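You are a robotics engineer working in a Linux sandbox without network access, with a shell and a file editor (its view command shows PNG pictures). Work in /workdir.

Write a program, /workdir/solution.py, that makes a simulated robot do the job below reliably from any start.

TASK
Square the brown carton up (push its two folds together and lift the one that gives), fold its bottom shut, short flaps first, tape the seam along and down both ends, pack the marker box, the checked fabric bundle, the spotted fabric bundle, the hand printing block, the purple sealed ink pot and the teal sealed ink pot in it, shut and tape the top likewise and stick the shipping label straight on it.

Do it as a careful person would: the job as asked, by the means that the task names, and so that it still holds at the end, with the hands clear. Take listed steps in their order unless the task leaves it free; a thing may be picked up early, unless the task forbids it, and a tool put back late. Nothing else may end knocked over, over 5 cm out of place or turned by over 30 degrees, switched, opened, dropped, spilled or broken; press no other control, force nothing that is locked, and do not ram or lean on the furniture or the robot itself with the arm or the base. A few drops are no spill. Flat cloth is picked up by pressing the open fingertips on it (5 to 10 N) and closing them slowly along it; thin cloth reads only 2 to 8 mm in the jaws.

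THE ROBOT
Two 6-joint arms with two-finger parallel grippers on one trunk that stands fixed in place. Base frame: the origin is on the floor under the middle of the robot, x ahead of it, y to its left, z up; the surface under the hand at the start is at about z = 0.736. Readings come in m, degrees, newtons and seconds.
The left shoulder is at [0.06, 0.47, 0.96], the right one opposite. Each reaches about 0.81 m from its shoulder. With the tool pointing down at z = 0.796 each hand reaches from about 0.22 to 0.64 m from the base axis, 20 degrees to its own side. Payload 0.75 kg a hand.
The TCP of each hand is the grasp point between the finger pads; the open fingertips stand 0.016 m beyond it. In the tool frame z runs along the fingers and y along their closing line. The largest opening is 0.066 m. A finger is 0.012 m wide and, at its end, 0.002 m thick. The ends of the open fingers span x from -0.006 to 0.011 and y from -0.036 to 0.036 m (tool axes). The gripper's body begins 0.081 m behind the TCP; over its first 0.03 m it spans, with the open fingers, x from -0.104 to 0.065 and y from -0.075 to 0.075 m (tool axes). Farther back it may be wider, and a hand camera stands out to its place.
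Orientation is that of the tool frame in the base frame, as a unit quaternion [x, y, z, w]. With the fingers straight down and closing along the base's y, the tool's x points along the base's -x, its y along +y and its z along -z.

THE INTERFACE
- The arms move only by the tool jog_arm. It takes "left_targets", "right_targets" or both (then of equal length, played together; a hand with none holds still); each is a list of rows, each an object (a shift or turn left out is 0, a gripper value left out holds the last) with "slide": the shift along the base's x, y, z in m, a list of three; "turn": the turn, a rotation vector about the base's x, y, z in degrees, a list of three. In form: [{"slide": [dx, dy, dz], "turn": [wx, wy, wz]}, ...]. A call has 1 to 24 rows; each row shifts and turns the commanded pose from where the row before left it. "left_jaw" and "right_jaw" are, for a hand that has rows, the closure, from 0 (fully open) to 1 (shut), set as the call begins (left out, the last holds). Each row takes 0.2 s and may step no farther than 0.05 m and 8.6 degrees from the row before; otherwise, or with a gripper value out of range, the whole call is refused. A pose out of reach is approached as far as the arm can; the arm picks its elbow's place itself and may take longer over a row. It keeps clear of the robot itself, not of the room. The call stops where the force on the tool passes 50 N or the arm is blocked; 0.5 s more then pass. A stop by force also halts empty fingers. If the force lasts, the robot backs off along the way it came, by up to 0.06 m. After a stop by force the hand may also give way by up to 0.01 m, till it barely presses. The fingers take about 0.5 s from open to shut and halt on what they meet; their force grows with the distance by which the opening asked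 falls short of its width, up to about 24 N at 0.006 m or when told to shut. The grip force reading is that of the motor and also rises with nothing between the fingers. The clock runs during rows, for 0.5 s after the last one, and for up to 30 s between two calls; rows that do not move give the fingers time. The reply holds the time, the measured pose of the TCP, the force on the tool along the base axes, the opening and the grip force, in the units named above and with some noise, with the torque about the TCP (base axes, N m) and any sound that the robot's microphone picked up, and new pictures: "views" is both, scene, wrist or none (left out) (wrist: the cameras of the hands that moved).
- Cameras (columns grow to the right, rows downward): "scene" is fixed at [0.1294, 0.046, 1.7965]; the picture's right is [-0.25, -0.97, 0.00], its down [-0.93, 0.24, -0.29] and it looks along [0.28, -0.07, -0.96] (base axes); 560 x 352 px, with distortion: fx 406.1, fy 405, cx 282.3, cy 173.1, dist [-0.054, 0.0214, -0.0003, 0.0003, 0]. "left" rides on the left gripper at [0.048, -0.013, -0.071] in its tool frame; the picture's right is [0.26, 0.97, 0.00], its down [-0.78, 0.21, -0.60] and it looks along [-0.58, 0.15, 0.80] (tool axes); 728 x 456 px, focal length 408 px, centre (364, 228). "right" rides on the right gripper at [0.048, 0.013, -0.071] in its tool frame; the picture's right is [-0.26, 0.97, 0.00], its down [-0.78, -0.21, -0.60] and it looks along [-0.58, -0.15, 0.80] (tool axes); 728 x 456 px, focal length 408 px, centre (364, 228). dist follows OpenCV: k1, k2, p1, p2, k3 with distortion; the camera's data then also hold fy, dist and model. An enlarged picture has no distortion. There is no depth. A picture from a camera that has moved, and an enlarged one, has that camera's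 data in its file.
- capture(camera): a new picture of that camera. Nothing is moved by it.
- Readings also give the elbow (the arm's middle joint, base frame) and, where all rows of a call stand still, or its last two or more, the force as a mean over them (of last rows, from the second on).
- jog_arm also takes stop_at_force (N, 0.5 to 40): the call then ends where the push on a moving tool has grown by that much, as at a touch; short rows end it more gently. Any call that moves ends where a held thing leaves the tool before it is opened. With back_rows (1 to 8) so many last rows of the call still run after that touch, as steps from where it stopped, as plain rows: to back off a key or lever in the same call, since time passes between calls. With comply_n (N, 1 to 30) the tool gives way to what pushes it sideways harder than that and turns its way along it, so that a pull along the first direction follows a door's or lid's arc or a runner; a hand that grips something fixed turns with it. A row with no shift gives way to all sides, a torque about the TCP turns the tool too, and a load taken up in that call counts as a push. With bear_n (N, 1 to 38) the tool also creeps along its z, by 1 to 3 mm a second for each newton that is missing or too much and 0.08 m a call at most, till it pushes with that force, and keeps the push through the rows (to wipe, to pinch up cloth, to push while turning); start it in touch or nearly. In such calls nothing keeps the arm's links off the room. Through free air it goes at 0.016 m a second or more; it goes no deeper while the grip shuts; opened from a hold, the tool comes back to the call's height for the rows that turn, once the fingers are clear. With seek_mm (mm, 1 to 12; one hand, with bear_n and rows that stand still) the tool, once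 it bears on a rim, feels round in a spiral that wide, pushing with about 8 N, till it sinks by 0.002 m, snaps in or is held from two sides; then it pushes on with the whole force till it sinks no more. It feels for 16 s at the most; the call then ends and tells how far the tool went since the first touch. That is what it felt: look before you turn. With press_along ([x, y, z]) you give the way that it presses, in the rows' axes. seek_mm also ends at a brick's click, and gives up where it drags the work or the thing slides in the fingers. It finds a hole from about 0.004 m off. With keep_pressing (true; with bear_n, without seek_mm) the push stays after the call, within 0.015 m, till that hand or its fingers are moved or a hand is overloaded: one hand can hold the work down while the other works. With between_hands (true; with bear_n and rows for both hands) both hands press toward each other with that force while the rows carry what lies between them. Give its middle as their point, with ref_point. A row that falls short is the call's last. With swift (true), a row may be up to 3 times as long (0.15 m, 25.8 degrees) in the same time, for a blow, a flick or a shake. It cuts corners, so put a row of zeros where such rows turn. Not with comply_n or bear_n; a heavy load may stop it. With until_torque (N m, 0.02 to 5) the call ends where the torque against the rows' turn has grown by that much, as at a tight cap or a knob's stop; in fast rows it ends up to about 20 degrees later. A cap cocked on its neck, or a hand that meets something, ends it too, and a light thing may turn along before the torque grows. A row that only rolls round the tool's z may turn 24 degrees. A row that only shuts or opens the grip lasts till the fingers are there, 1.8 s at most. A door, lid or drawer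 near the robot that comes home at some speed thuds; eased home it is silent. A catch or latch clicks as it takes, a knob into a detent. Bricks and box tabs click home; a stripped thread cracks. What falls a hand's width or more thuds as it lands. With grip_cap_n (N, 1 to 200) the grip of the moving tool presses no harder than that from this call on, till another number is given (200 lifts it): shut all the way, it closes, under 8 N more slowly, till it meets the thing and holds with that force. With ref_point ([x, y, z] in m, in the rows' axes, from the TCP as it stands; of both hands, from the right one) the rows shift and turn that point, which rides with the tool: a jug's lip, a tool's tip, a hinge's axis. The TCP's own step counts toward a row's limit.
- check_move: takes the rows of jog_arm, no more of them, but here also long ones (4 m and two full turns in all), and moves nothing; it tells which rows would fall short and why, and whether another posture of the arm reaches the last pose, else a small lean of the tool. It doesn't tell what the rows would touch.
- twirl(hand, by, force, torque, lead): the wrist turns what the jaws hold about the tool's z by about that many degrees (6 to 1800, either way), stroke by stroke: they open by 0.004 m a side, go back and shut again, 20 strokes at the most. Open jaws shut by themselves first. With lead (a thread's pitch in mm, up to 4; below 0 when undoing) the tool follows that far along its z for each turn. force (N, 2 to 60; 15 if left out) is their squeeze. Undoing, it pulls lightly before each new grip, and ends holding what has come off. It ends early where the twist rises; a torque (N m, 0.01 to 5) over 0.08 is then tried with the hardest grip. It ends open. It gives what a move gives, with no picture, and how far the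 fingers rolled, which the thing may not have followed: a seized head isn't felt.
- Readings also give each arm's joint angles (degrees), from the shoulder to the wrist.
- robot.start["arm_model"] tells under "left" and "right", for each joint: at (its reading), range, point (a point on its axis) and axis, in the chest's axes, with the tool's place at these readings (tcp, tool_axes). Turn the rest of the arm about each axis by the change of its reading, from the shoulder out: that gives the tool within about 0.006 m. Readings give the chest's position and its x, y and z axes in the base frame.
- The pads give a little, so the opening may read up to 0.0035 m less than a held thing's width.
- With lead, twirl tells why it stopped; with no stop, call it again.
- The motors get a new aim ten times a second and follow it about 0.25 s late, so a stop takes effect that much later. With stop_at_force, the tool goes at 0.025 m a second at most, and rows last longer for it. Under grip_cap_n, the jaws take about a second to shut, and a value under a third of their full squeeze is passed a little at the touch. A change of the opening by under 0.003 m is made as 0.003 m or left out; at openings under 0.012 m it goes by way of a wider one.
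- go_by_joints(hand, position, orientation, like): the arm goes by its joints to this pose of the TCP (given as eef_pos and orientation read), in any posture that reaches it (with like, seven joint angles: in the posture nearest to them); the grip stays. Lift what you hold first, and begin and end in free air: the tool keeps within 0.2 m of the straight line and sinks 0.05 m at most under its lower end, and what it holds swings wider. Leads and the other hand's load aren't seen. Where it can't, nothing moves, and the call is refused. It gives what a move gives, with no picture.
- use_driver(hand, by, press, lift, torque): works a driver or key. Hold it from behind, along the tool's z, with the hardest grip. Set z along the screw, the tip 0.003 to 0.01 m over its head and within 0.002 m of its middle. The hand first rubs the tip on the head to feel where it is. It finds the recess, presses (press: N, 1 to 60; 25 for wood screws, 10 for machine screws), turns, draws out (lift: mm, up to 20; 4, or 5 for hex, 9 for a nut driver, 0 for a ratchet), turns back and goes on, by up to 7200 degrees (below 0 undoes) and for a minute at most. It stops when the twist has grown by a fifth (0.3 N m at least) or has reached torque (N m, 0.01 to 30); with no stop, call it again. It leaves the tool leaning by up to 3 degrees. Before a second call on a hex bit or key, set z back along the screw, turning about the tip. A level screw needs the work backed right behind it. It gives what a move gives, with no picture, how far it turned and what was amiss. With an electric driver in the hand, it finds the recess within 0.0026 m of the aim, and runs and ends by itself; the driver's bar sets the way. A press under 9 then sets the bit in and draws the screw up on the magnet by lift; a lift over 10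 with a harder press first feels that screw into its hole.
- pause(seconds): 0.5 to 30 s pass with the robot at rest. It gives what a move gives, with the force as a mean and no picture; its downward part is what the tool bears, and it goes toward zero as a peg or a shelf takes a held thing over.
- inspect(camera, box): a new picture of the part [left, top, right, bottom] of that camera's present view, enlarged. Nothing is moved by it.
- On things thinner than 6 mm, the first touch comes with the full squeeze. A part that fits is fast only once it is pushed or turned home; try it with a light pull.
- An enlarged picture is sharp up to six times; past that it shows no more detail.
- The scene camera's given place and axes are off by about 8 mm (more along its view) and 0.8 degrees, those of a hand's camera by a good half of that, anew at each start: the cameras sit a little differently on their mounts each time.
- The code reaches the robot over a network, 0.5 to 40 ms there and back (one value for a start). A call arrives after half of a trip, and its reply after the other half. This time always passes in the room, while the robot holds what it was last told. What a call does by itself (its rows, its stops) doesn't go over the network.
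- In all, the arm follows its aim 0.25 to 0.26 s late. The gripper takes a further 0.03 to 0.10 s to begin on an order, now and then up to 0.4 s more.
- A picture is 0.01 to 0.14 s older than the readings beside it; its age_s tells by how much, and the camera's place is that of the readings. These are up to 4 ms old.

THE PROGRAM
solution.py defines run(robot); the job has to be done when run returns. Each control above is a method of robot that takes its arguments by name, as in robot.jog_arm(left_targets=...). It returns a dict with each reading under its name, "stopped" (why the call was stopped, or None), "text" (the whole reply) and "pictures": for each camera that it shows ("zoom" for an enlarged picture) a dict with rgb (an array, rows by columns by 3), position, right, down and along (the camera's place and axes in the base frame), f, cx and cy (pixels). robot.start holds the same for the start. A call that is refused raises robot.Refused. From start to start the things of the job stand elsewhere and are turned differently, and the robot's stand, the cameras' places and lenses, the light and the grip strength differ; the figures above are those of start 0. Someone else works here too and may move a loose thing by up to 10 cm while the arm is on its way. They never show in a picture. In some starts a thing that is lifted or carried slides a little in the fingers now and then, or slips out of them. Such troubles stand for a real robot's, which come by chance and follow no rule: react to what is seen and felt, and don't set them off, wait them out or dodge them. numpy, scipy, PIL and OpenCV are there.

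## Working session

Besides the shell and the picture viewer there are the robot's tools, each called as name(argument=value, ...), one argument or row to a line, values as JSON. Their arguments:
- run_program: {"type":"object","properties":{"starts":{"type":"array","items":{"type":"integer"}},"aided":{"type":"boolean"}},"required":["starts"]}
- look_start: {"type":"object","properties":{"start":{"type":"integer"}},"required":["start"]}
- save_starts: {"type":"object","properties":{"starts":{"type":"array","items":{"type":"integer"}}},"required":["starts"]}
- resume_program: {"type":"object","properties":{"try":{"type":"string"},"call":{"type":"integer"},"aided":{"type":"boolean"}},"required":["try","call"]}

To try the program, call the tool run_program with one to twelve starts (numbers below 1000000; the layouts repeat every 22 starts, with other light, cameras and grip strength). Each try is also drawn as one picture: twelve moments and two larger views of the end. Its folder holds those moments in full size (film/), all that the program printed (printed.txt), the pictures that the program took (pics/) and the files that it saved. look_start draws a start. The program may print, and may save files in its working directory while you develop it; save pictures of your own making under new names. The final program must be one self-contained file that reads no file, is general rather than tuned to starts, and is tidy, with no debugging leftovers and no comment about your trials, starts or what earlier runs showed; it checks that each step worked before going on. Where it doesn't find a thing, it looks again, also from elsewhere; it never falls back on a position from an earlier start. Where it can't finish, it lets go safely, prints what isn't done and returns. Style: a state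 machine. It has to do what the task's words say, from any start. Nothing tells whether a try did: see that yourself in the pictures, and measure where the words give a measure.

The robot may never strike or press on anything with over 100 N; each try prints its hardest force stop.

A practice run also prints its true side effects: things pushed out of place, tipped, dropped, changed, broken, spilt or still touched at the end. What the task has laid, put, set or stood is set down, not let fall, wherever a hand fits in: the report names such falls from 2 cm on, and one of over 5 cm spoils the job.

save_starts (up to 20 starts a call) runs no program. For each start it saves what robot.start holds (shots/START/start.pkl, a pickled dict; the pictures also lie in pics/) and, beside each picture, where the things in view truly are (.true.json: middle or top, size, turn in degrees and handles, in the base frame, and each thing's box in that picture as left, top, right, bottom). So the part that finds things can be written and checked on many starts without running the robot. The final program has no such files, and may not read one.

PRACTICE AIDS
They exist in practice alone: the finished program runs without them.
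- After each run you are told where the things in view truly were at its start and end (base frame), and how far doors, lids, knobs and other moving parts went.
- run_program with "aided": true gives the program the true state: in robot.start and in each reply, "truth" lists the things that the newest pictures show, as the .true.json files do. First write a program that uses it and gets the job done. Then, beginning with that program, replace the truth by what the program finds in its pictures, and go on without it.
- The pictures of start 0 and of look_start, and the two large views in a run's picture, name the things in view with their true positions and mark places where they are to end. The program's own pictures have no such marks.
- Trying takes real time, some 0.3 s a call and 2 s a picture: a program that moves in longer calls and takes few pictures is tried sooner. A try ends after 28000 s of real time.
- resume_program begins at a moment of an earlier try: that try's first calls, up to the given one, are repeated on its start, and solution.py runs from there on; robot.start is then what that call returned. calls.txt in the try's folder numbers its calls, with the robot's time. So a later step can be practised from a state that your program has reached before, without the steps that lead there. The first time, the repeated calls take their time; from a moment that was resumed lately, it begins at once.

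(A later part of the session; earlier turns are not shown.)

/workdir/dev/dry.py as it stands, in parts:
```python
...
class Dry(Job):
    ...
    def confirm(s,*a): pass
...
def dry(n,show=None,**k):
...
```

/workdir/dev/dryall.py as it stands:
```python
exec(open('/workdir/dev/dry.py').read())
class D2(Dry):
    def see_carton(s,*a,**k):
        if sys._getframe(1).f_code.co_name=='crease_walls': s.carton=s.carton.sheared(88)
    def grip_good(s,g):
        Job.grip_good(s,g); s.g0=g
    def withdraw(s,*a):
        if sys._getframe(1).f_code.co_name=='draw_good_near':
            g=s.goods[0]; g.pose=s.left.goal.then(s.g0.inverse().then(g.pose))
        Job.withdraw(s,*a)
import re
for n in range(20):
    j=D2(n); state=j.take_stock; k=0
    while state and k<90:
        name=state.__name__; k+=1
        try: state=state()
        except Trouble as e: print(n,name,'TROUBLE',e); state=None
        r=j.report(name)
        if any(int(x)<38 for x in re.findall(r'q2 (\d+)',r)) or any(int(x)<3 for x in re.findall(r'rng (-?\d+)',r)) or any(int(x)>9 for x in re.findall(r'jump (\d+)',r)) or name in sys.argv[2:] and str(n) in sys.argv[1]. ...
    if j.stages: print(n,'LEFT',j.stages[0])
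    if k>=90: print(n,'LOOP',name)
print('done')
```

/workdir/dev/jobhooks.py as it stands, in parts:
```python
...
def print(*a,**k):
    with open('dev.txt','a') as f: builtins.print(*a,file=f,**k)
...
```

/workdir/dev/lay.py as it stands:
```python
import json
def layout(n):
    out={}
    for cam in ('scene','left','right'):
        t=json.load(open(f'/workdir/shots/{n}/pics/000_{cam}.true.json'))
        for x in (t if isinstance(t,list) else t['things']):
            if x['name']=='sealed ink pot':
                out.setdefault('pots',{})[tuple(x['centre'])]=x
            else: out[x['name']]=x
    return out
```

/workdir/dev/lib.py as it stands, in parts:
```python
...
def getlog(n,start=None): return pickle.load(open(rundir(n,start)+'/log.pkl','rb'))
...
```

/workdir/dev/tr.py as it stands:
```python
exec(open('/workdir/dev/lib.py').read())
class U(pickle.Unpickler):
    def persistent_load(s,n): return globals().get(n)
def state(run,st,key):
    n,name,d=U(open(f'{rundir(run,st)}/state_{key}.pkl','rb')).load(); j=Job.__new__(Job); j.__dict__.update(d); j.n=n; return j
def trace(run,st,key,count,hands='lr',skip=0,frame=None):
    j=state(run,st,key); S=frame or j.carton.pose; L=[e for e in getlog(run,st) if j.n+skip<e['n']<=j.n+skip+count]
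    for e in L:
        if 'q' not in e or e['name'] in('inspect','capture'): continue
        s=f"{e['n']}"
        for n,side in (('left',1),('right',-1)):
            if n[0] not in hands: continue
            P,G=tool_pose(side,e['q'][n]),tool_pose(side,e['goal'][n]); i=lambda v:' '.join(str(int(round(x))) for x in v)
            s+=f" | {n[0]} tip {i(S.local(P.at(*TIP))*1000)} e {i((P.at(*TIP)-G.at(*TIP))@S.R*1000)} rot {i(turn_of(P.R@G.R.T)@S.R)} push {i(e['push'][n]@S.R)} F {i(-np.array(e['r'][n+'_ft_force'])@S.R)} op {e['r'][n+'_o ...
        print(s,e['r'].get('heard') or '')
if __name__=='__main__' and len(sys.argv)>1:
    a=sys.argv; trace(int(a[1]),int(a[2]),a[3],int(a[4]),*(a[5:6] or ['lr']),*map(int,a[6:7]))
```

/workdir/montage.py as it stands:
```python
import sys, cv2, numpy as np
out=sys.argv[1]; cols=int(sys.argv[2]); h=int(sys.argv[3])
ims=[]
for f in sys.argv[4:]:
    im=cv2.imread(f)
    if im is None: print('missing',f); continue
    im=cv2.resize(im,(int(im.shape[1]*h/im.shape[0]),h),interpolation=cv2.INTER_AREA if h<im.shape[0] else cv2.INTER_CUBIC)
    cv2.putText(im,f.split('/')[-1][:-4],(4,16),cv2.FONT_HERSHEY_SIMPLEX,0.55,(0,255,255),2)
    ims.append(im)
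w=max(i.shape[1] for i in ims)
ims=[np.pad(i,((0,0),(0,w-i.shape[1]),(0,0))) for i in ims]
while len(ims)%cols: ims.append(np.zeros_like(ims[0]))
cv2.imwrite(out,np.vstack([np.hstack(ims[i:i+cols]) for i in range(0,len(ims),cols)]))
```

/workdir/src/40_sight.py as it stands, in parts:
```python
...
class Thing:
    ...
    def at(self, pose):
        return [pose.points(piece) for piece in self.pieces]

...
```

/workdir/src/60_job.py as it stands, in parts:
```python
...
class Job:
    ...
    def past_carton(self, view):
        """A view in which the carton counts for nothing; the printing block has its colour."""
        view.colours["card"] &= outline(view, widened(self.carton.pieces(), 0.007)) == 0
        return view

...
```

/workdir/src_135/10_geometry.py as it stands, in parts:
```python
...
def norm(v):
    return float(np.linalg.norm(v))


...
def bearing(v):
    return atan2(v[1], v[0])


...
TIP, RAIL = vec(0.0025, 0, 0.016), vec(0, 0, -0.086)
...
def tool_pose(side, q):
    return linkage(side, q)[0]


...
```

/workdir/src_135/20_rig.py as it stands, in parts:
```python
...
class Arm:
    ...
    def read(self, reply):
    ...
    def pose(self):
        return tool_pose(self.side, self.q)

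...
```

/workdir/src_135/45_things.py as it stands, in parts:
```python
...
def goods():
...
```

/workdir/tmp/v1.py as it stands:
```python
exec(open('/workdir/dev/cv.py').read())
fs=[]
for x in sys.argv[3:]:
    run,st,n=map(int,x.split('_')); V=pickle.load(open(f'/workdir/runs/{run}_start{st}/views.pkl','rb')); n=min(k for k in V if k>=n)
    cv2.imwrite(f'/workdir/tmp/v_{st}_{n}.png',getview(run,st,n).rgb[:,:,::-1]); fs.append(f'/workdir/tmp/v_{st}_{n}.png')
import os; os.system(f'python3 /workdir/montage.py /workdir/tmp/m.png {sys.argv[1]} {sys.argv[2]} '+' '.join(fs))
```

```bash
cd /workdir; cat > tmp/t1.py <<'E'
exec(open('/workdir/dev/cv.py').read())
for x in sys.argv[1:]:
    run,st,key=x.split(':'); run,st=int(run),int(st); j=state(run,st,key); g=j.goods[0]; print('--',x,g.name)
    for e in getlog(run,st):
        if j.n+4<e['n']<=j.n+14 and e['name']=='jog_arm':
            P,G=tool_pose(1,e['q']['left']),tool_pose(1,e['goal']['left']); t=[t for t in e['r'].get('truth') or [] if t['name'][-7:]==g.name[-7:]]; t=min(t,key=lambda t:norm(t['centre']-g.pose.p),default=None)
            print(e['n'],e['q']['left'].round().astype(int),'tip',((P.at(*TIP)-g.pose.p)*1000).round().astype(int),'e',((P.at(*TIP)-G.at(*TIP))*1000).round().astype(int),'op',e['r']['left_opening'],t and (((t['centre']-g.pose.p)*1000).round().astype(int),t['yaw'],t['tilt']),'close',round(bearing(P.R[:,1])),'roll',round(math.degrees(P.R[2,1])))
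E
python3 tmp/t1.py 135:36:take_good3 135:36:take_good4 135:39:take_good2 135:39:take_good3; python3 tmp/v1.py 2 330 135_36_472 135_39_468
```

```text
-- 135:36:take_good3 hand printing block
472 [ 12  31 102  48  41 -97] tip [-2 -2 73] e [-3  2  5] op 0.0437 (array([-9,  5, 21]), -73.0, 0) close 17 roll 0
473 [ 12  32 101  50  40 -99] tip [ 1 -5 67] e [ 0 -1 -1] op 0.0437 (array([-9,  5, 21]), -73.0, 0) close 16 roll 0
474 [ 12  32 100  49  41 -97] tip [ 1 -5 67] e [ 0 -1 -1] op 0.0437 (array([-9,  5, 21]), -73.0, 0) close 17 roll 0
476 [  12   35  100   51   39 -100] tip [ 2 -3 49] e [ 1  0 -2] op 0.0437 (array([-9,  5, 21]), -73.0, 0) close 17 roll 0
477 [  12   37  100   52   38 -102] tip [ 1 -3 33] e [ 0  1 -3] op 0.0437 (array([-9,  5, 21]), -73.0, 0) close 17 roll -1
478 [  12   38  100   54   37 -104] tip [ 4 -4 24] e [3 0 1] op 0.0433 (array([-8,  5, 21]), -73.0, 0) close 17 roll 0
479 [  12   38  100   55   37 -105] tip [ 3 -5 23] e [ 2 -1  0] op 0.0437 (array([-9,  4, 22]), -73.0, 4) close 17 roll 0
480 [  12   38  100   56   37 -106] tip [ 3 -4 24] e [ 2 -1  1] op 0.0376 (array([-12,   4,  23]), -73.0, 7) close 17 roll 0
481 [  12   38  100   56   37 -106] tip [ 3 -4 24] e [ 2 -1  1] op 0.0376 (array([-12,   4,  23]), -73.0, 7) close 17 roll 0
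-- 135:36:take_good4 hand printing block
494 [ 12  31 102  49  40 -97] tip [-3 -3 70] e [-1  2  1] op 0.0366 (array([-12,   4,  22]), -72.0, 0) close 18 roll 0
495 [ 12  32 102  50  40 -97] tip [ 0 -5 69] e [2 0 0] op 0.0366 (array([-12,   4,  22]), -72.0, 0) close 18 roll 0
496 [ 12  32 102  50  40 -98] tip [-2 -5 68] e [ 0  0 -1] op 0.0366 (array([-12,   4,  22]), -72.0, 0) close 18 roll 0
498 [  12   34  102   52   38 -100] tip [-2 -5 52] e [0 0 0] op 0.0366 (array([-12,   4,  22]), -72.0, 0) close 18 roll 0
499 [  12   36  102   54   37 -102] tip [-3 -5 37] e [-1  0 -1] op 0.0366 (array([-12,   4,  22]), -72.0, 0) close 18 roll 0
500 [  12   37  102   57   36 -106] tip [-3 -6 25] e [-1 -1  1] op 0.0363 (array([-12,   4,  22]), -72.0, 0) close 18 roll 0
501 [  12   37  102   56   36 -106] tip [-1 -6 25] e [ 1 -1  1] op 0.0243 (array([-11,   4,  22]), -72.0, 0) close 18 roll 0
502 [ 12  31 102  50  39 -97] tip [-3 -6 70] e [-1 -1  1] op 0.0243 (array([-13,   4,  67]), -72.0, 0) close 18 roll 0
503 [ 10   5 101  35  61 -76] tip [-49  16 259] e [-2  1  0] op 0.0243 (array([-59,  26, 256]), -72.0, 0) close 18 roll 0
-- 135:39:take_good2 checked fabric bundle
468 [  29   21  115    2   45 -125] tip [-22 -10  54] e [-1  1  0] op 0.0618 (array([-2,  2, 18]), -62.0, 0) close -62 roll 0
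469 [  29   21  115    2   45 -125] tip [-21 -12  53] e [0 0 0] op 0.0618 (array([-2,  2, 18]), -62.0, 0) close -62 roll 0
471 [  29   23  115    3   42 -125] tip [-19 -14  42] e [ 2 -2  5] op 0.0616 (array([-2,  2, 18]), -62.0, 0) close -63 roll 1
472 [  29   23  115    3   40 -125] tip [-10 -19  40] e [11 -7 17] op 0.0613 (array([-2,  2, 18]), -62.0, 0) close -63 roll 3
473 [  29   23  115    3   40 -125] tip [-10 -19  40] e [11 -8 17] op 0.0616 (array([-2,  2, 18]), -62.0, 0) close -63 roll 3
474 [  29   23  115    3   40 -125] tip [-10 -19  40] e [11 -7 17] op 0.0653 (array([-2,  2, 18]), -62.0, 0) close -63 roll 3
475 [  29   16  114    2   51 -124] tip [-20 -11  92] e [-1  0  0] op 0.0656 (array([-2,  2, 18]), -62.0, 0) close -62 roll 0
476 [  29    2   84    2   95 -123] tip [-20 -10 332] e [ 0  1 -1] op 0.0656 (array([-2,  2, 18]), -62.0, 0) close -62 roll 0
477 [-14 -32 112   0 100 -15] tip [-162  220  351] e [ 0 -1  0] op 0.0656 (array([-2,  2, 18]), -62.0, 0) close 90 roll 0
-- 135:39:take_good3 checked fabric bundle
485 [  30   21  115    2   45 -125] tip [-23 -12  53] e [-2 -1  1] op 0.0545 (array([-2,  3, 17]), -62.0, 0) close -62 roll 0
486 [  29   21  115    2   44 -124] tip [-20 -12  52] e [ 1 -1  0] op 0.0545 (array([-2,  3, 17]), -62.0, 0) close -62 roll 0
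487 [  29   21  115    2   45 -125] tip [-20 -12  53] e [ 2 -1  1] op 0.0545 (array([-2,  3, 17]), -62.0, 0) close -62 roll 0
488 [  29   21  116    3   44 -125] tip [-22  -9  52] e [-1  2  0] op 0.0545 (array([-2,  3, 17]), -62.0, 0) close -62 roll 0
490 [  29   24  116    3   42 -125] tip [-24  -9  34] e [-2  2 -1] op 0.0545 (array([-2,  3, 17]), -62.0, 0) close -62 roll 0
491 [  29   26  116    3   40 -125] tip [-22 -10  21] e [-1  2  0] op 0.0545 (array([-2,  3, 17]), -62.0, 0) close -62 roll 0
492 [  29   28  116    3   38 -125] tip [-22  -9   8] e [-1  2  1] op 0.0545 (array([-2,  3, 17]), -62.0, 0) close -62 roll 0
493 [  29   28  116    3   38 -125] tip [-22 -12   6] e [-1  0 -1] op 0.0545 (array([-2,  3, 17]), -62.0, 0) close -62 roll 0
494 [  30   28  116    3   38 -125] tip [-22 -12   6] e [-1 -1 -1] op 0.0413 (array([-1,  2, 17]), -62.0, 0) close -62 roll 0
```

View /workdir/tmp/m.png

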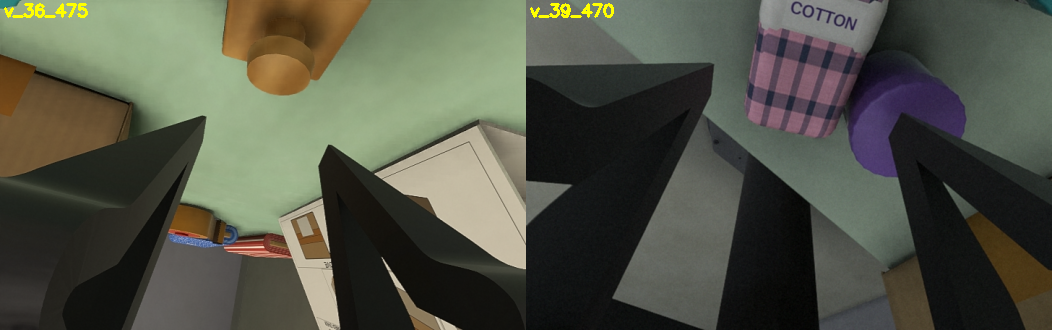

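```bash
cd /workdir && ls && wc -l src/*.py && timeout 550 python3 dev/dryall.py 99 2>&1 | tail -30
```

```text
__pycache__
cal
dev
montage.py
pics
runs
shots
solution.py
src
src_081
src_097
src_103
src_106
src_110
src_114
src_128
src_133
src_135
src_old
start0
tmp
   225 src/10_geometry.py
   333 src/20_rig.py
   164 src/30_calibration.py
   128 src/40_sight.py
    96 src/45_things.py
   191 src/50_carton.py
  1171 src/60_job.py
  2308 total
Traceback (most recent call last):
  File "/workdir/dev/dryall.py", line 16, in <module>
    try: state=state()
               ~~~~~^^
  File "<string>", line 2112, in take_good
  File "/workdir/dev/dryall.py", line 6, in grip_good
    Job.grip_good(s,g); s.g0=g
    ~~~~~~~~~~~~~^^^^^
  File "<string>", line 2093, in grip_good
  File "<string>", line 1256, in past_carton
AttributeError: 'V' object has no attribute 'colours'
```

```bash
cd /workdir && cat dev/dryall.py && ls dev && cat dev/dry.py
```

```text
exec(open('/workdir/dev/dry.py').read())
class D2(Dry):
    def see_carton(s,*a,**k):
        if sys._getframe(1).f_code.co_name=='crease_walls': s.carton=s.carton.sheared(88)
    def grip_good(s,g):
        Job.grip_good(s,g); s.g0=g
    def withdraw(s,*a):
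        if sys._getframe(1).f_code.co_name=='draw_good_near':
            g=s.goods[0]; g.pose=s.left.goal.then(s.g0.inverse().then(g.pose))
        Job.withdraw(s,*a)
import re
for n in range(20):
    j=D2(n); state=j.take_stock; k=0
    while state and k<90:
        name=state.__name__; k+=1
        try: state=state()
        except Trouble as e: print(n,name,'TROUBLE',e); state=None
        r=j.report(name)
        if any(int(x)<38 for x in re.findall(r'q2 (\d+)',r)) or any(int(x)<3 for x in re.findall(r'rng (-?\d+)',r)) or any(int(x)>9 for x in re.findall(r'jump (\d+)',r)) or name in sys.argv[2:] and str(n) in sys.argv[1].split(','): print(n,r)
    if j.stages: print(n,'LEFT',j.stages[0])
    if k>=90: print(n,'LOOP',name)
print('done')
ana.py
arg.py
b0.py
b1.py
b2.py
b3.py
b4.py
b5.py
b6.py
b7.py
base.py
brief.py
c1.py
c2.py
col.py
cv.py
dry.py
dryall.py
e1.py
e2.py
e3.py
e4.py
e5.py
ed.py
explore.py
f0.py
f1.py
f2.py
f3.py
fine.py
fit.py
forces.py
from.sh
g1.py
g2.py
g3.py
gun.py
hooks.py
jobhooks.py
k1.py
l1.py
l2.py
last.sh
lay.py
lib.py
m1.py
mk.sh
moved.sh
p1.py
pick_poses.py
q1.py
q2.py
q3.py
q4.py
rl.py
s1.py
s2.py
s3.py
s4.py
s5.py
sfm.py
sheet.sh
slots.py
sq.py
sum.sh
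sway.py
t.py
t0.py
t1.py
t2.py
t3.py
t4.py
t5.py
tf.py
tr.py
u1.py
u2.py
x.py
x1.py
x_ends.py
x_ramp.py
x_skew.py
exec(open('/workdir/dev/lib.py').read());exec(open('/workdir/dev/lay.py').read())
def lab(*a): pass
class DryRig(Rig):
    def __init__(s):
        s.left,s.right=s.arms=Arm('left',1),Arm('right',-1); s.trace=[]; s.reply={}; s.sounds=Counter(); s.time=0
        for a in s.arms: a.read_q=PARKED.copy(); a.reading=a.pose; a.rest(); a.opening=WIDE
    def play(s,tracks,jaws=None,**o):
        for a,op in (jaws or {}).items(): a.opening=op
        n=len(next(iter(tracks.values()))); s.time+=0.2*n+0.5
        for i in range(n):
            for a,t in tracks.items():
                jump=np.abs(t[i]-a.goal_q).max(); a.goal_q=a.read_q=np.array(t[i]); s.trace.append((a.side,a.goal_q,jump,s.left.goal_q,s.right.goal_q,a.opening))
    def go_by_joints(s,a,q): a.goal_q=a.read_q=np.array(q); s.time+=2
    def heard(s,x): return True
    def look(s,a): return type("V",(),{"painted":lambda *a:np.ones(1)})()
    def overlook(s,*a): pass
class Dry(Job):
    def __init__(s,n,edge=0.27,gun=None):
        global Rig
        keep=Rig; Rig=lambda r:DryRig(); Job.__init__(s,None); Rig=keep
        l=s.l=layout(n); c=l['brown carton']; s.table=s.left.table=s.right.table=c['foot_top_z'][0]; yaw=c['yaw']+90
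        m=np.array(c['centre'])-heading(yaw+90)*HALF_WIDE; s.carton=Carton(lying(*m[:2],s.table,yaw,2),2,False); G=pickle.load(open("/workdir/tmp/guns.pkl","rb"))[n]; s.edge=placed(*G["edge"]); s.gunp=gun or placed(*(G["gun"] or (0.68,-0.32,0.76,6)))
    def find(s,thing,arm,height=0.0):
        if thing.pose: return
        if thing is s.gun: thing.pose=s.gunp or placed(0.604,-0.381,s.table+height,4); return
        t=s.l.get(thing.name) or sorted(s.l['pots'].values(),key=lambda x:x['centre'][0])[-('teal' in thing.name)]
        thing.pose=placed(*t['centre'][:2],s.table+height,wrap(t['yaw']+90*('marker' not in thing.name),thing.period))
    def confirm(s,*a): pass
    def confirm_carton(s,*a): pass
    def check_label(s): s.end_stage()
    def check_tape(s): s.end_stage(); return s.take_label if s.carton.upright else s.turn_straight
    def see_label_in_hand(s): return label_grip(s.slant)
    def see_lying_carton(s,middle,corner=90): s.carton=Carton(lying(*middle[:2],s.table,0,corner),corner,s.carton.upright)
    def see_carton(s,*a,**k): pass
    def see_flat_carton(s): pass
    def squeeze(s,st,*a,**k):
        Job.squeeze(s,st,*a); c=(st[-1]+(2,))[2]; return math.sqrt(0.24**2+0.17**2+2*0.24*0.17*cos(c))
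    def feel_table(s,p): pass
    def check_pinch(s,a): pass
    def check_gun(s): pass
    def check_good(s): pass
    def see_gun_in_hand(s): s.rig.swing({s.right: posture(-1, s.gun_hand(-0.17, 0.025, 0).moved(0.03 * s.carton.pose.R[:, 0]))})
    def lay_tape(s,n,a,b,*t): s.move_gun(a,b)
    def see_which_way_up(s):
        s.carton=s.carton._replace(upright=True); s.see_lying_carton(vec(0.3435,-0.05,0)); return s.stand_up
    def report(s,name):
        o=f'{name:14s} t={s.rig.time:.0f}'
        for side in (1,-1):
            T=[t for t in s.rig.trace if t[0]==side]
            if T:
                Q=np.array([t[1] for t in T]); W=np.array([linkage(side,q)[2][3] for q in Q]); m=min((Q-JOINT_RANGE[:,0]).min(),(JOINT_RANGE[:,1]-Q).min()); low=W[W[:,0]<0.2]
                o+=f" | {'LR'[side<0]} q2 {Q[:,2].min():.0f} q4 {Q[np.abs(Q[:,4]).argmin(),4]:.0f} rng {m:.0f} jump {max(t[2] for t in T):.0f}"+(f" wrist {low[low[:,2].argmin()].round(2)}" if len(low) and low[:,2].min()<0.98 else '')
        s.rig.trace=[]; return o
def dry(n,show=None,**k):
    j=Dry(n,**k); state=j.take_stock
    while state:
        name=state.__name__
        try: state=state()
        except Trouble as e: print(n,name,'TROUBLE',e); state=None
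        r=j.report(name)
        if show is None or name in show: print(n,r)
    return j
```

```bash
cd /workdir && cat src/60_job.py | sed -n 1,420p
```

```text
# ----------------------------------------------------------------- the job

LYING_X, FOLDING_Y, BEARING = 0.475, -0.045, 15


def lifted(side, pose, height):
    """A hand's pose that much higher, drawn in toward the shoulder if need be."""
    wrist = pose.at(0, 0, -HAND) + height * UP - shoulder(side)
    surplus = max(norm(level(wrist)) - math.sqrt(0.575 ** 2 - wrist[2] ** 2), 0)
    return pose.moved(height * UP - surplus * unit(level(wrist)))


def raised(side, q, height):
    """The same for a posture, with the wrist's joints unchanged."""
    return np.r_[posture(side, lifted(side, tool_pose(side, q), height))[:3], q[3:]]


class Job:
    """A state machine: each state is a method that does one step, checks it and returns the next state. A failed
    check raises Trouble; each stage of the job names a state that then sees how things stand and picks up from there."""

    MOST_MISHAPS = 4

    def __init__(self, robot):
        self.rig = Rig(robot)
        self.left, self.right = self.rig.arms
        self.goods, self.gun, self.label = goods(), tape_gun(), shipping_label()
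        self.stages = [("find the things", "review_table"),
                       ("square the carton up", "review_tube"),
                       ("fold and tape its bottom", "review_flaps"),
                       ("turn it over", "review_box"),
                       *((f"pack the {good.name}", "review_good") for good in self.goods),
                       ("fold and tape its top", "review_flaps"),
                       ("stick the label on", "review_label")]
        self.table, self.crease_strength, self.mishaps = TABLE, 1.1, 0
        self.edge = self.carton = self.crease_site = self.standing_sites = self.taping_sites = None
        self.gun_in_hand = self.gun_rest = self.pick = self.slant = None
        self.creased, self.rips = np.zeros(4), Counter()
        self.levered = self.lid_held = self.label_laid = False

    def run(self):
        state = self.get_ready
        while state:
            state = self.step(state)
        print("Not done: " + "; ".join(task for task, _ in self.stages) if self.stages else "All done.")

    def step(self, state):
        try:
            return state()
        except Trouble as trouble:
            print(f"{state.__name__}: {trouble}")
            self.mishaps += 1
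            if self.mishaps <= self.MOST_MISHAPS:
                return getattr(self, self.stages[0][1])
            return self.give_up if self.mishaps <= self.MOST_MISHAPS + 3 else None

    def end_stage(self):
        self.stages.pop(0)
        self.mishaps, self.creased, self.rips = 0, np.zeros(4), Counter()

    def give_up(self):
        self.put_down_gun()
        self.put_down_good()
        self.withdraw(self.right, self.left)

    # ---- clearing the hands

    def park(self, *arms):
        for arm in arms:
            arm.relax()
        self.rig.swing({arm: PARKED for arm in arms})

    def rise(self, arm, height=0.23):
        """Raise a hand's fingertips straight up to a height above the table."""
        arm.relax()
        track = [arm.goal_q]
        for _ in np.arange(arm.goal.at(*TIP)[2], self.table + height, 0.015):
            q = joints_for(arm.side, lifted(arm.side, tool_pose(arm.side, track[-1]), 0.015), track[-1])[0]
            track.append(q if ease(q) > -3 and np.abs(q - track[-1]).max() < 8 else raised(arm.side, track[-1], 0.015))
        self.rig.play({arm: track})

    def withdraw(self, *arms):
        """Let go, back away and park, one hand after the other; a hand that holds the carton goes last."""
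        for arm in sorted(arms, key=lambda arm: arm.holds):
            arm.relax()
            if self.levered and arm is self.left:
                self.release_back_flap()
            if np.abs(arm.goal_q - PARKED).max() > 5:
                self.rig.hold(arm)
                self.rig.grip({arm: min(arm.opening + 0.016, WIDE)}, grip_cap_n=200)
                for length in (0.06, 0.03):
                    clear = arm.goal.moved(0.01 * UP - length * arm.goal.R[:, 2])
                    if ease(joints_for(arm.side, clear, arm.goal_q)[0]) > -6 and clear.at(0, 0, -HAND)[0] > 0.15:
                        self.rig.move({arm: clear}, speed=0.05)
                        break
                self.rise(arm, 0.32)
                self.park(arm)
            self.rig.go_by_joints(arm, PARKED)
            self.lid_held &= arm is self.right

    # ---- looking

    def views_of_table(self, arm, near):
        """One view after another: from above, then from a free hand in other postures."""
        if near:
            yield self.rig.overlook(near.p, 0.2)
        for y in (0.35, 0, 0.6, -0.35):
            yield self.rig.overlook(vec(0.48, y * arm.side, self.table), 0.26)
        for q in SURVEY[[13, 4, 12, 6]]:
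            self.rig.swing({arm: q})
            view = self.rig.look(arm)
            self.park(arm)
            yield view

    def past_carton(self, view):
        """A view in which the carton counts for nothing; the printing block has its colour."""
        view.colours["card"] &= outline(view, widened(self.carton.pieces(), 0.007)) == 0
        return view

    def find(self, thing, arm, height=0.0):
        """Look until a view shows the whole thing and what lies round it."""
        for view in map(self.past_carton, self.views_of_table(arm, thing.pose)):
            for pose in thing.search(view, arm.table + height, thing.pose):
                close = self.past_carton(self.rig.overlook(pose.at(*thing.middle), 0.07 + norm(thing.high - thing.low) / 2))
                pose = thing.refine([view, close], pose)
                whole = view if view.shows(view.project(np.vstack(thing.at(pose))), 15).all() else close
                if thing.likeness(whole, pose) > thing.least_likeness:
                    thing.pose = pose
                    return
        raise Trouble(f"the {thing.name} is not to be seen")

    @staticmethod
    def confirm(thing, view, within=0.012):
        """Make sure, with a hand about to take a thing, that it still lies where it was seen."""
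        pose = thing.refine([view], thing.pose)
        shift = norm(pose.at(*thing.middle) - thing.pose.at(*thing.middle))
        if share(view, thing.colours, outline(view, thing.at(pose))) < 0.2 or shift > within:
            raise Trouble(f"the {thing.name} has been moved")

    def confirm_carton(self, folds=OPEN_FLAPS):
        """The same for the carton, however it stands or lies."""
        middle = self.carton.middle
        view = self.rig.overlook(middle, 0.25)

        def pieces(x, y, yaw):
            return self.carton._replace(pose=self.carton.pose.swung(middle, UP, yaw).moved(vec(x, y, 0))).pieces(folds)

        x, y, yaw = fit([view], CARD, pieces, (0, 0, 0), (0.01, 0.01, 4), stiffness=100)
        if math.hypot(x, y) > 0.009 or abs(yaw) > 4:
            raise Trouble("the carton has been moved")

    def check_carton(self, view, pieces):
        region = outline(view, pieces)
        bare = cv2.erode(np.uint8(view.painted("table")), np.ones((7, 7), np.uint8))
        if share(view, CARD, region) < 0.3 or bare[region > 0].mean() > 0.03:
            raise Trouble("the carton is not as it should be")

    def spot_carton(self, height):
        """A view of the whole working place, and the middle of the carton in it if its top is so high."""
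        view = self.rig.overlook(vec(0.45, 0, self.table), 0.4)
        spots = blobs(view, CARD, self.table + height, 0.35)
        if not len(spots):
            raise Trouble("the carton is not to be seen")
        return view, spots[0]

    def see_flat_carton(self):
        view, spot = self.spot_carton(0)
        x, y, yaw = fit([view], ("card",), lambda *place: flat_carton(*place, self.table), (*spot[:2], 0), (0.03, 0.03, 12))
        self.carton = Carton(lying(x, y, self.table, yaw, 2), 2, False)
        self.check_carton(view, self.carton.pieces())
        return view

    def see_lying_carton(self, middle, *corner):
        def carton(x, y, yaw, corner=90):
            return Carton(lying(x, y, self.table, yaw, max(corner, 2)), max(corner, 2), self.carton.upright)

        view = self.rig.overlook(middle, 0.28)
        self.carton = carton(*fit([view], CARD, lambda *numbers: carton(*numbers).pieces(),
                                  (*middle[:2], 0, *corner), (0.02, 0.02, 6, 8)[:3 + len(corner)]))
        self.check_carton(view, self.carton.pieces())

    def see_carton(self, folds=OPEN_FLAPS, sheared=False):
        """Find the standing carton near where it was."""
        def carton(x, y, yaw, corner=90):
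            return Carton(placed(x, y, self.table, yaw), corner, self.carton.upright)

        view, count = self.rig.overlook(self.carton.middle, 0.23), 3 + sheared
        if sheared:
            self.carton = max(map(self.carton.sheared, range(15, 100, 5)),
                              key=lambda option: np.vdot(view.evidence(CARD), outline(view, option.pieces(folds))))
        guess, steps = (*self.carton.pose.p[:2], self.carton.pose.yaw, self.carton.corner), (0.012, 0.012, 5, 6)
        self.carton = carton(*fit([view], CARD, lambda *numbers: carton(*numbers).pieces(folds), guess[:count], steps[:count]))
        self.check_carton(view, self.carton.pieces(folds))
        return view

    def stands_at(self, site, shift, turn):
        return norm(level(self.carton.pose.p - site.p)) < shift and abs(self.carton.pose.yaw - site.yaw) < turn

    def stands_for_taping(self):
        """Whether the gun can get round the carton; there is more leeway toward the right shoulder."""
        site = self.taping_sites[self.carton.upright].then(placed(-0.005, -0.007, 0, 1.5))
        return self.stands_at(site, 0.021 + 0.002 * self.mishaps, 4 + 0.5 * self.mishaps)

    # ---- getting ready

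    def get_ready(self):
        rig = self.rig
        for arm in rig.arms:
            rig.go_by_joints(arm, PARKED)
        hand_views = calibrate(rig)
        view = self.see_flat_carton()
        guess = (*self.carton.middle[:2], bearing(-self.carton.pose.R[:, 2]), TABLE)
        self.table = fit([view] + hand_views[6:12] + hand_views[20:26], ("card",), flat_carton, guess, (0.004, 0.004, 1, 0.006))[3] + 0.002
        self.left.table = self.right.table = self.table
        self.edge = table_edge(view, self.table)
        return self.take_stock

    def take_stock(self):
        """Find all things, and choose where the carton is to stand."""
        for thing in self.goods:
            self.find(thing, self.left)
        self.find(self.gun, self.right, GUN_HEIGHT)
        self.find(self.label, self.right, LABEL_HEIGHT)
        edge = self.edge.at(0, -self.edge.p[1] - 0.08, 0)[0]
        ahead = np.clip(edge + 0.075, 0.41, 0.45) - shoulder(-1)[0]
        self.taping_sites = []
        for reach in (0.548, 0.575):
            aside = min(math.sqrt(reach ** 2 - ahead ** 2), 0.43)
            self.taping_sites.append(placed(*(shoulder(-1)[:2] + (ahead, aside)), self.table, atan2(aside, ahead)))

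        near = max(edge + 0.055, 0.35)

        def room(y):
            folds = np.array(list(itertools.product(np.arange(near - 0.14, LYING_X + 0.14, 0.02),
                                                    (y - 2 * HALF_WIDE, y + 2 * HALF_LONG), [self.table])))
            hands = [self.room_at_folds(vec(x, y, self.table + BOARD), 0) for x in np.linspace(near, LYING_X, 4)]
            return min(self.room(folds), *hands, 0.03) - 0.01 * abs(y + 0.05)

        self.crease_site = vec(near, max(np.arange(-0.15, 0.03, 0.005), key=room), BOARD)
        ahead = np.clip(edge + 0.1, 0.385, 0.42)
        self.standing_sites = [placed(ahead, min(self.crease_site[1] - 0.01, FOLDING_Y), self.table, -4),
                               placed(ahead, 0.6 * (ahead - 0.385), self.table, 2)]
        self.end_stage()
        return self.line_up

    def review_table(self):
        self.withdraw(*self.rig.arms)
        return self.get_ready if self.mishaps > 1 or not self.edge else self.take_stock

    def room(self, points, but=None):
        """How far some points keep from the loose things on the table."""
        return clearance(points, [piece for thing in (*self.goods, self.gun) if thing is not but for piece in thing.at(thing.pose)])

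    def room_at_folds(self, crease, yaw):
        return self.room(np.vstack([pose.points(hand_points(WIDE)) for pose in straddle(crease, yaw, 2, 0.008)]))

    # ---- opening the carton

    def feel_table(self, poses):
        """Lower the outer fingertips onto the table and note its height for each hand."""
        for depth in np.arange(0.003, 0.02, 0.0025):
            self.rig.move({arm: pose.moved(-depth * UP) for arm, pose in poses.items()}, speed=0.02)
            for arm in poses:
                arm.table = arm.pose.at(*arm.push_point)[2]
            poses = {arm: pose for arm, pose in poses.items() if arm.lag()[2] > -0.004}
            if not poses:
                break
        felt = [arm.table for arm in self.rig.arms]
        if poses or np.abs(np.subtract(felt, self.table)).max() > 0.0075:
            self.left.table = self.right.table = self.table
            raise Trouble("the fingers did not come down on the table")
        self.table = np.mean(felt)

    def at_folds(self, crease, yaw, corner=2, gap=0.0):
        return {arm: pose.moved(arm.table * UP) for arm, pose in zip(self.rig.arms, straddle(crease, yaw, corner, gap))}

    def squeeze(self, stations, force, seat=0, speed=0.06):
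        """Push the folds together, and toward the crease that the carton rests on, while the hands go through
        stations (crease, yaw, corner); gives their distance."""
        arms, poses = self.rig.arms, [self.at_folds(*station) for station in stations]
        crease, yaw = stations[-1][:2]
        for arm in arms:
            down_the_wall = unit(crease + arm.table * UP - poses[-1][arm].at(*arm.push_point))
            arm.push = seat * down_the_wall - arm.side * force * heading(yaw + 90)
        self.rig.move({arm: [pose[arm] for pose in poses] for arm in arms}, speed=speed)
        return norm(np.subtract(*(arm.pose.at(*arm.push_point) for arm in arms)))

    def line_up(self):
        """Take the flat carton between the hands, where they have room, and slide it straight before the robot."""
        rig, arms, site = self.rig, self.rig.arms, self.crease_site
        self.see_flat_carton()
        yaw = bearing(-self.carton.pose.R[:, 2])
        crease = level(self.carton.middle) - (HALF_LONG - HALF_WIDE) * heading(yaw + 90) + BOARD * UP

        def stations(along):
            start, end = crease + along * heading(yaw), site + along * X
            return [(start + (end - start) * done, yaw * (1 - done)) for done in np.linspace(0, 1, 6)]

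        def room(along):
            return min(0.012, *(self.room_at_folds(p + self.table * UP, turn) for p, turn in stations(along))) - 0.02 * abs(along)

        way = stations(max(np.arange(-0.1, 0.041, 0.01), key=room))
        crease, end = way[0][0], way[-1][0]
        for arm in arms:
            arm.push_point = TIP + arm.side * WIDE / 2 * Y
        over = self.at_folds(crease + 0.1 * UP, yaw, gap=0.008)
        rig.swing({arm: posture(arm.side, pose) for arm, pose in over.items()}, jaws=dict.fromkeys(arms, WIDE))
        rig.settle(*arms, within=0.002)
        self.confirm_carton()
        rig.move(self.at_folds(crease + 0.01 * UP, yaw, gap=0.008), speed=0.06)
        rig.settle(*arms)
        self.feel_table({arm: pose.moved((arm.table - pose.at(*arm.push_point)[2]) * UP) for arm, pose in over.items()})
        rig.move(self.at_folds(crease + 0.001 * UP, yaw, gap=0.008), speed=0.02)
        rig.move(self.at_folds(crease, yaw), speed=0.02)
        self.squeeze([(crease, yaw)], 4)
        span = self.squeeze(way[1:], 4, speed=0.03)
        if abs(span - 2 * (HALF_LONG + HALF_WIDE)) > 0.013:
            raise Trouble("the carton is not between the hands")
        for arm in arms:
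            arm.relax()
        for place in (end + 0.003 * UP, site + 0.004 * UP, site):
            rig.move(self.at_folds(place, 0, gap=0.006), speed=0.03)
        return self.square_up

    def square_up(self):
        """Push the two folds together, lift them until the carton is square, and lay it down again."""
        rig, arms, site = self.rig, self.rig.arms, self.crease_site

        def squeeze(corners, force, seat=0):
            return self.squeeze([(site, 0, corner) for corner in corners], force, seat)

        rig.settle(*arms)
        flat = [squeeze([2], force) for force in (0, 5, 9)][-1]
        squeeze([6, 12, 18], 9)
        if not any(flat - squeeze([18], force) > 0.002 + 0.00005 * force for force in (14, 18, 22, 25)):
            squeeze([18], 9)
            squeeze([12, 6, 2], 5)
            raise Trouble("the folds do not give")
        for corner, force in ((18, 12), (22, 10), (30, 8)):
            squeeze([corner], force)
        site = vec(LYING_X, *site[1:])
        lack = 0.0
        for corners, force, seat in (([30], 7, 1), ([38], 5, 5), ([50], 3, 7), ([62], 2, 8), ([70, 78], 2, 8), ([87], 2, 8),
                                     ([96], 2, 8), ([87, 78], 2, 8), ([64, 50], 2, 8), ([40], 2, 8)):
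            wanting = sum(arm.lag() @ (-arm.side * Y) + 0.001 for arm in arms) / sum(arm.give(Y) for arm in arms)
            lack = np.clip(lack + 0.7 * wanting, -5, 3)
            squeeze(corners, force + lack, seat)
        for arm in arms:
            arm.relax()
        rig.move({arm: [arm.goal.moved(vec(0, 0.02 * arm.side, 0)), arm.goal.moved(vec(0, 0.06 * arm.side, 0.025))] for arm in arms}, speed=0.05)
        rig.move({arm: arm.goal.moved(0.13 * UP) for arm in arms})
        self.park(*arms)
        self.see_lying_carton(site + vec(0, 0.05, self.table + 0.05), 30)
        if self.carton.corner < 18:
            raise Trouble("the carton has sprung flat again")
        return self.stand_up

    def stand_up(self):
        """Take the lying carton by the upper flap of its near end and stand it on its far end."""
        rig, right = self.rig, self.right
        square = self.carton.sheared(90)
        pinch = square.back_pinch(-28)
        pinch = pinch.moved((square.back_pinch(0).p[2] - pinch.p[2]) * UP)
        before = pinch.moved(-0.055 * pinch.R[:, 2])
        rig.swing({right: posture(-1, before.moved(0.1 * UP), -1)}, jaws={right: 0.056})
        rig.move({right: before})
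        self.confirm_carton()
        rig.move({right: pinch}, speed=0.08)
        rig.grip({right: SHUT})
        rig.move({right: square.back_pinch(-18)}, speed=0.05)
        self.check_pinch(right)
        site = self.standing_sites[self.carton.upright]
        site = site.moved((right.table - site.p[2]) * UP)
        rig.cross(right, standing_track(right.goal_q, self.carton, site))
        rig.settle(right)
        self.carton = square._replace(pose=site)
        rig.move({right: [self.carton.back_pinch(0).moved(height * UP) for height in (0.008, -0.002)]}, speed=0.03)
        rig.move({right: self.carton.back_pinch(-3).moved(max(-right.lag()[2], 0) * UP)}, speed=0.03)
        self.check_pinch(right)
        self.see_carton(sheared=not self.carton.upright)
        self.end_stage()
        return self.let_go if self.carton.upright else self.crease_walls

    def crease_walls(self):
        """The open tube springs back askew: shear it well past square by its long flaps, so that it stays open."""
        rig, left, right = self.rig, self.left, self.right
        start, back = self.carton, right.goal
        rig.swing({left: posture(1, start.front_pinch.moved(0.07 * UP), -1)}, jaws={left: 0.03})
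        rig.settle(left)
        rig.move({left: start.front_pinch}, speed=0.06)
        rig.grip({left: SHUT})
        self.check_pinch(left)

        def shift(corner):
            y = start.sheared(90).pose.p[1]
            return (np.interp(corner, [min(start.corner, 80), 90, 140], [y, FOLDING_Y, FOLDING_Y + 0.025]) - y) * Y

        for corners, force in (((58, 74, 90), 1.4), ((105, 120, 130, 140), 2.6), ((120, 105, 88), 0)):
            for arm in rig.arms:
                arm.push_point, arm.push = TIP, -arm.side * force * start.pose.R[:, 1]
            rig.move({left: [start.sheared(corner).front_pinch.moved(shift(corner)) for corner in corners],
                      right: [back.moved(shift(corner)) for corner in corners]}, speed=0.06)
        rig.grip({left: 0.03})
        rig.move({left: [left.goal.moved(vec(0, aside, 0.06)) for aside in (0.01, 0.16)]}, speed=0.1)
        self.carton = start._replace(pose=start.pose.moved(shift(90)))
        self.see_carton(sheared=True)
        if not self.carton.square:
            raise Trouble("the carton does not stay square")
        return self.fold_left

    def review_tube(self):
        """See whether the open tube lies or stands."""
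        self.withdraw(*self.rig.arms)
        view, spot = self.spot_carton(0.05)
        evidence = view.evidence(CARD) - 0.2

        def standing(x, y, yaw, corner):
            return Carton(placed(x, y, self.table, yaw), corner, False)
```

```bash
cd /workdir && python3 - <<'E'
p='dev/dry.py'; s=open(p).read()
s=s.replace("    def confirm(s,*a): pass\n","    def confirm(s,*a): pass\n    def past_carton(s,v): return v\n")
open(p,'w').write(s)
E
timeout 550 python3 dev/dryall.py 99 2>&1 | tail -30
```

```text
13 stand_up       t=359 | R q2 18 q4 12 rng 7 jump 8
13 stow_good      t=480 | L q2 36 q4 83 rng 12 jump 4
done
```

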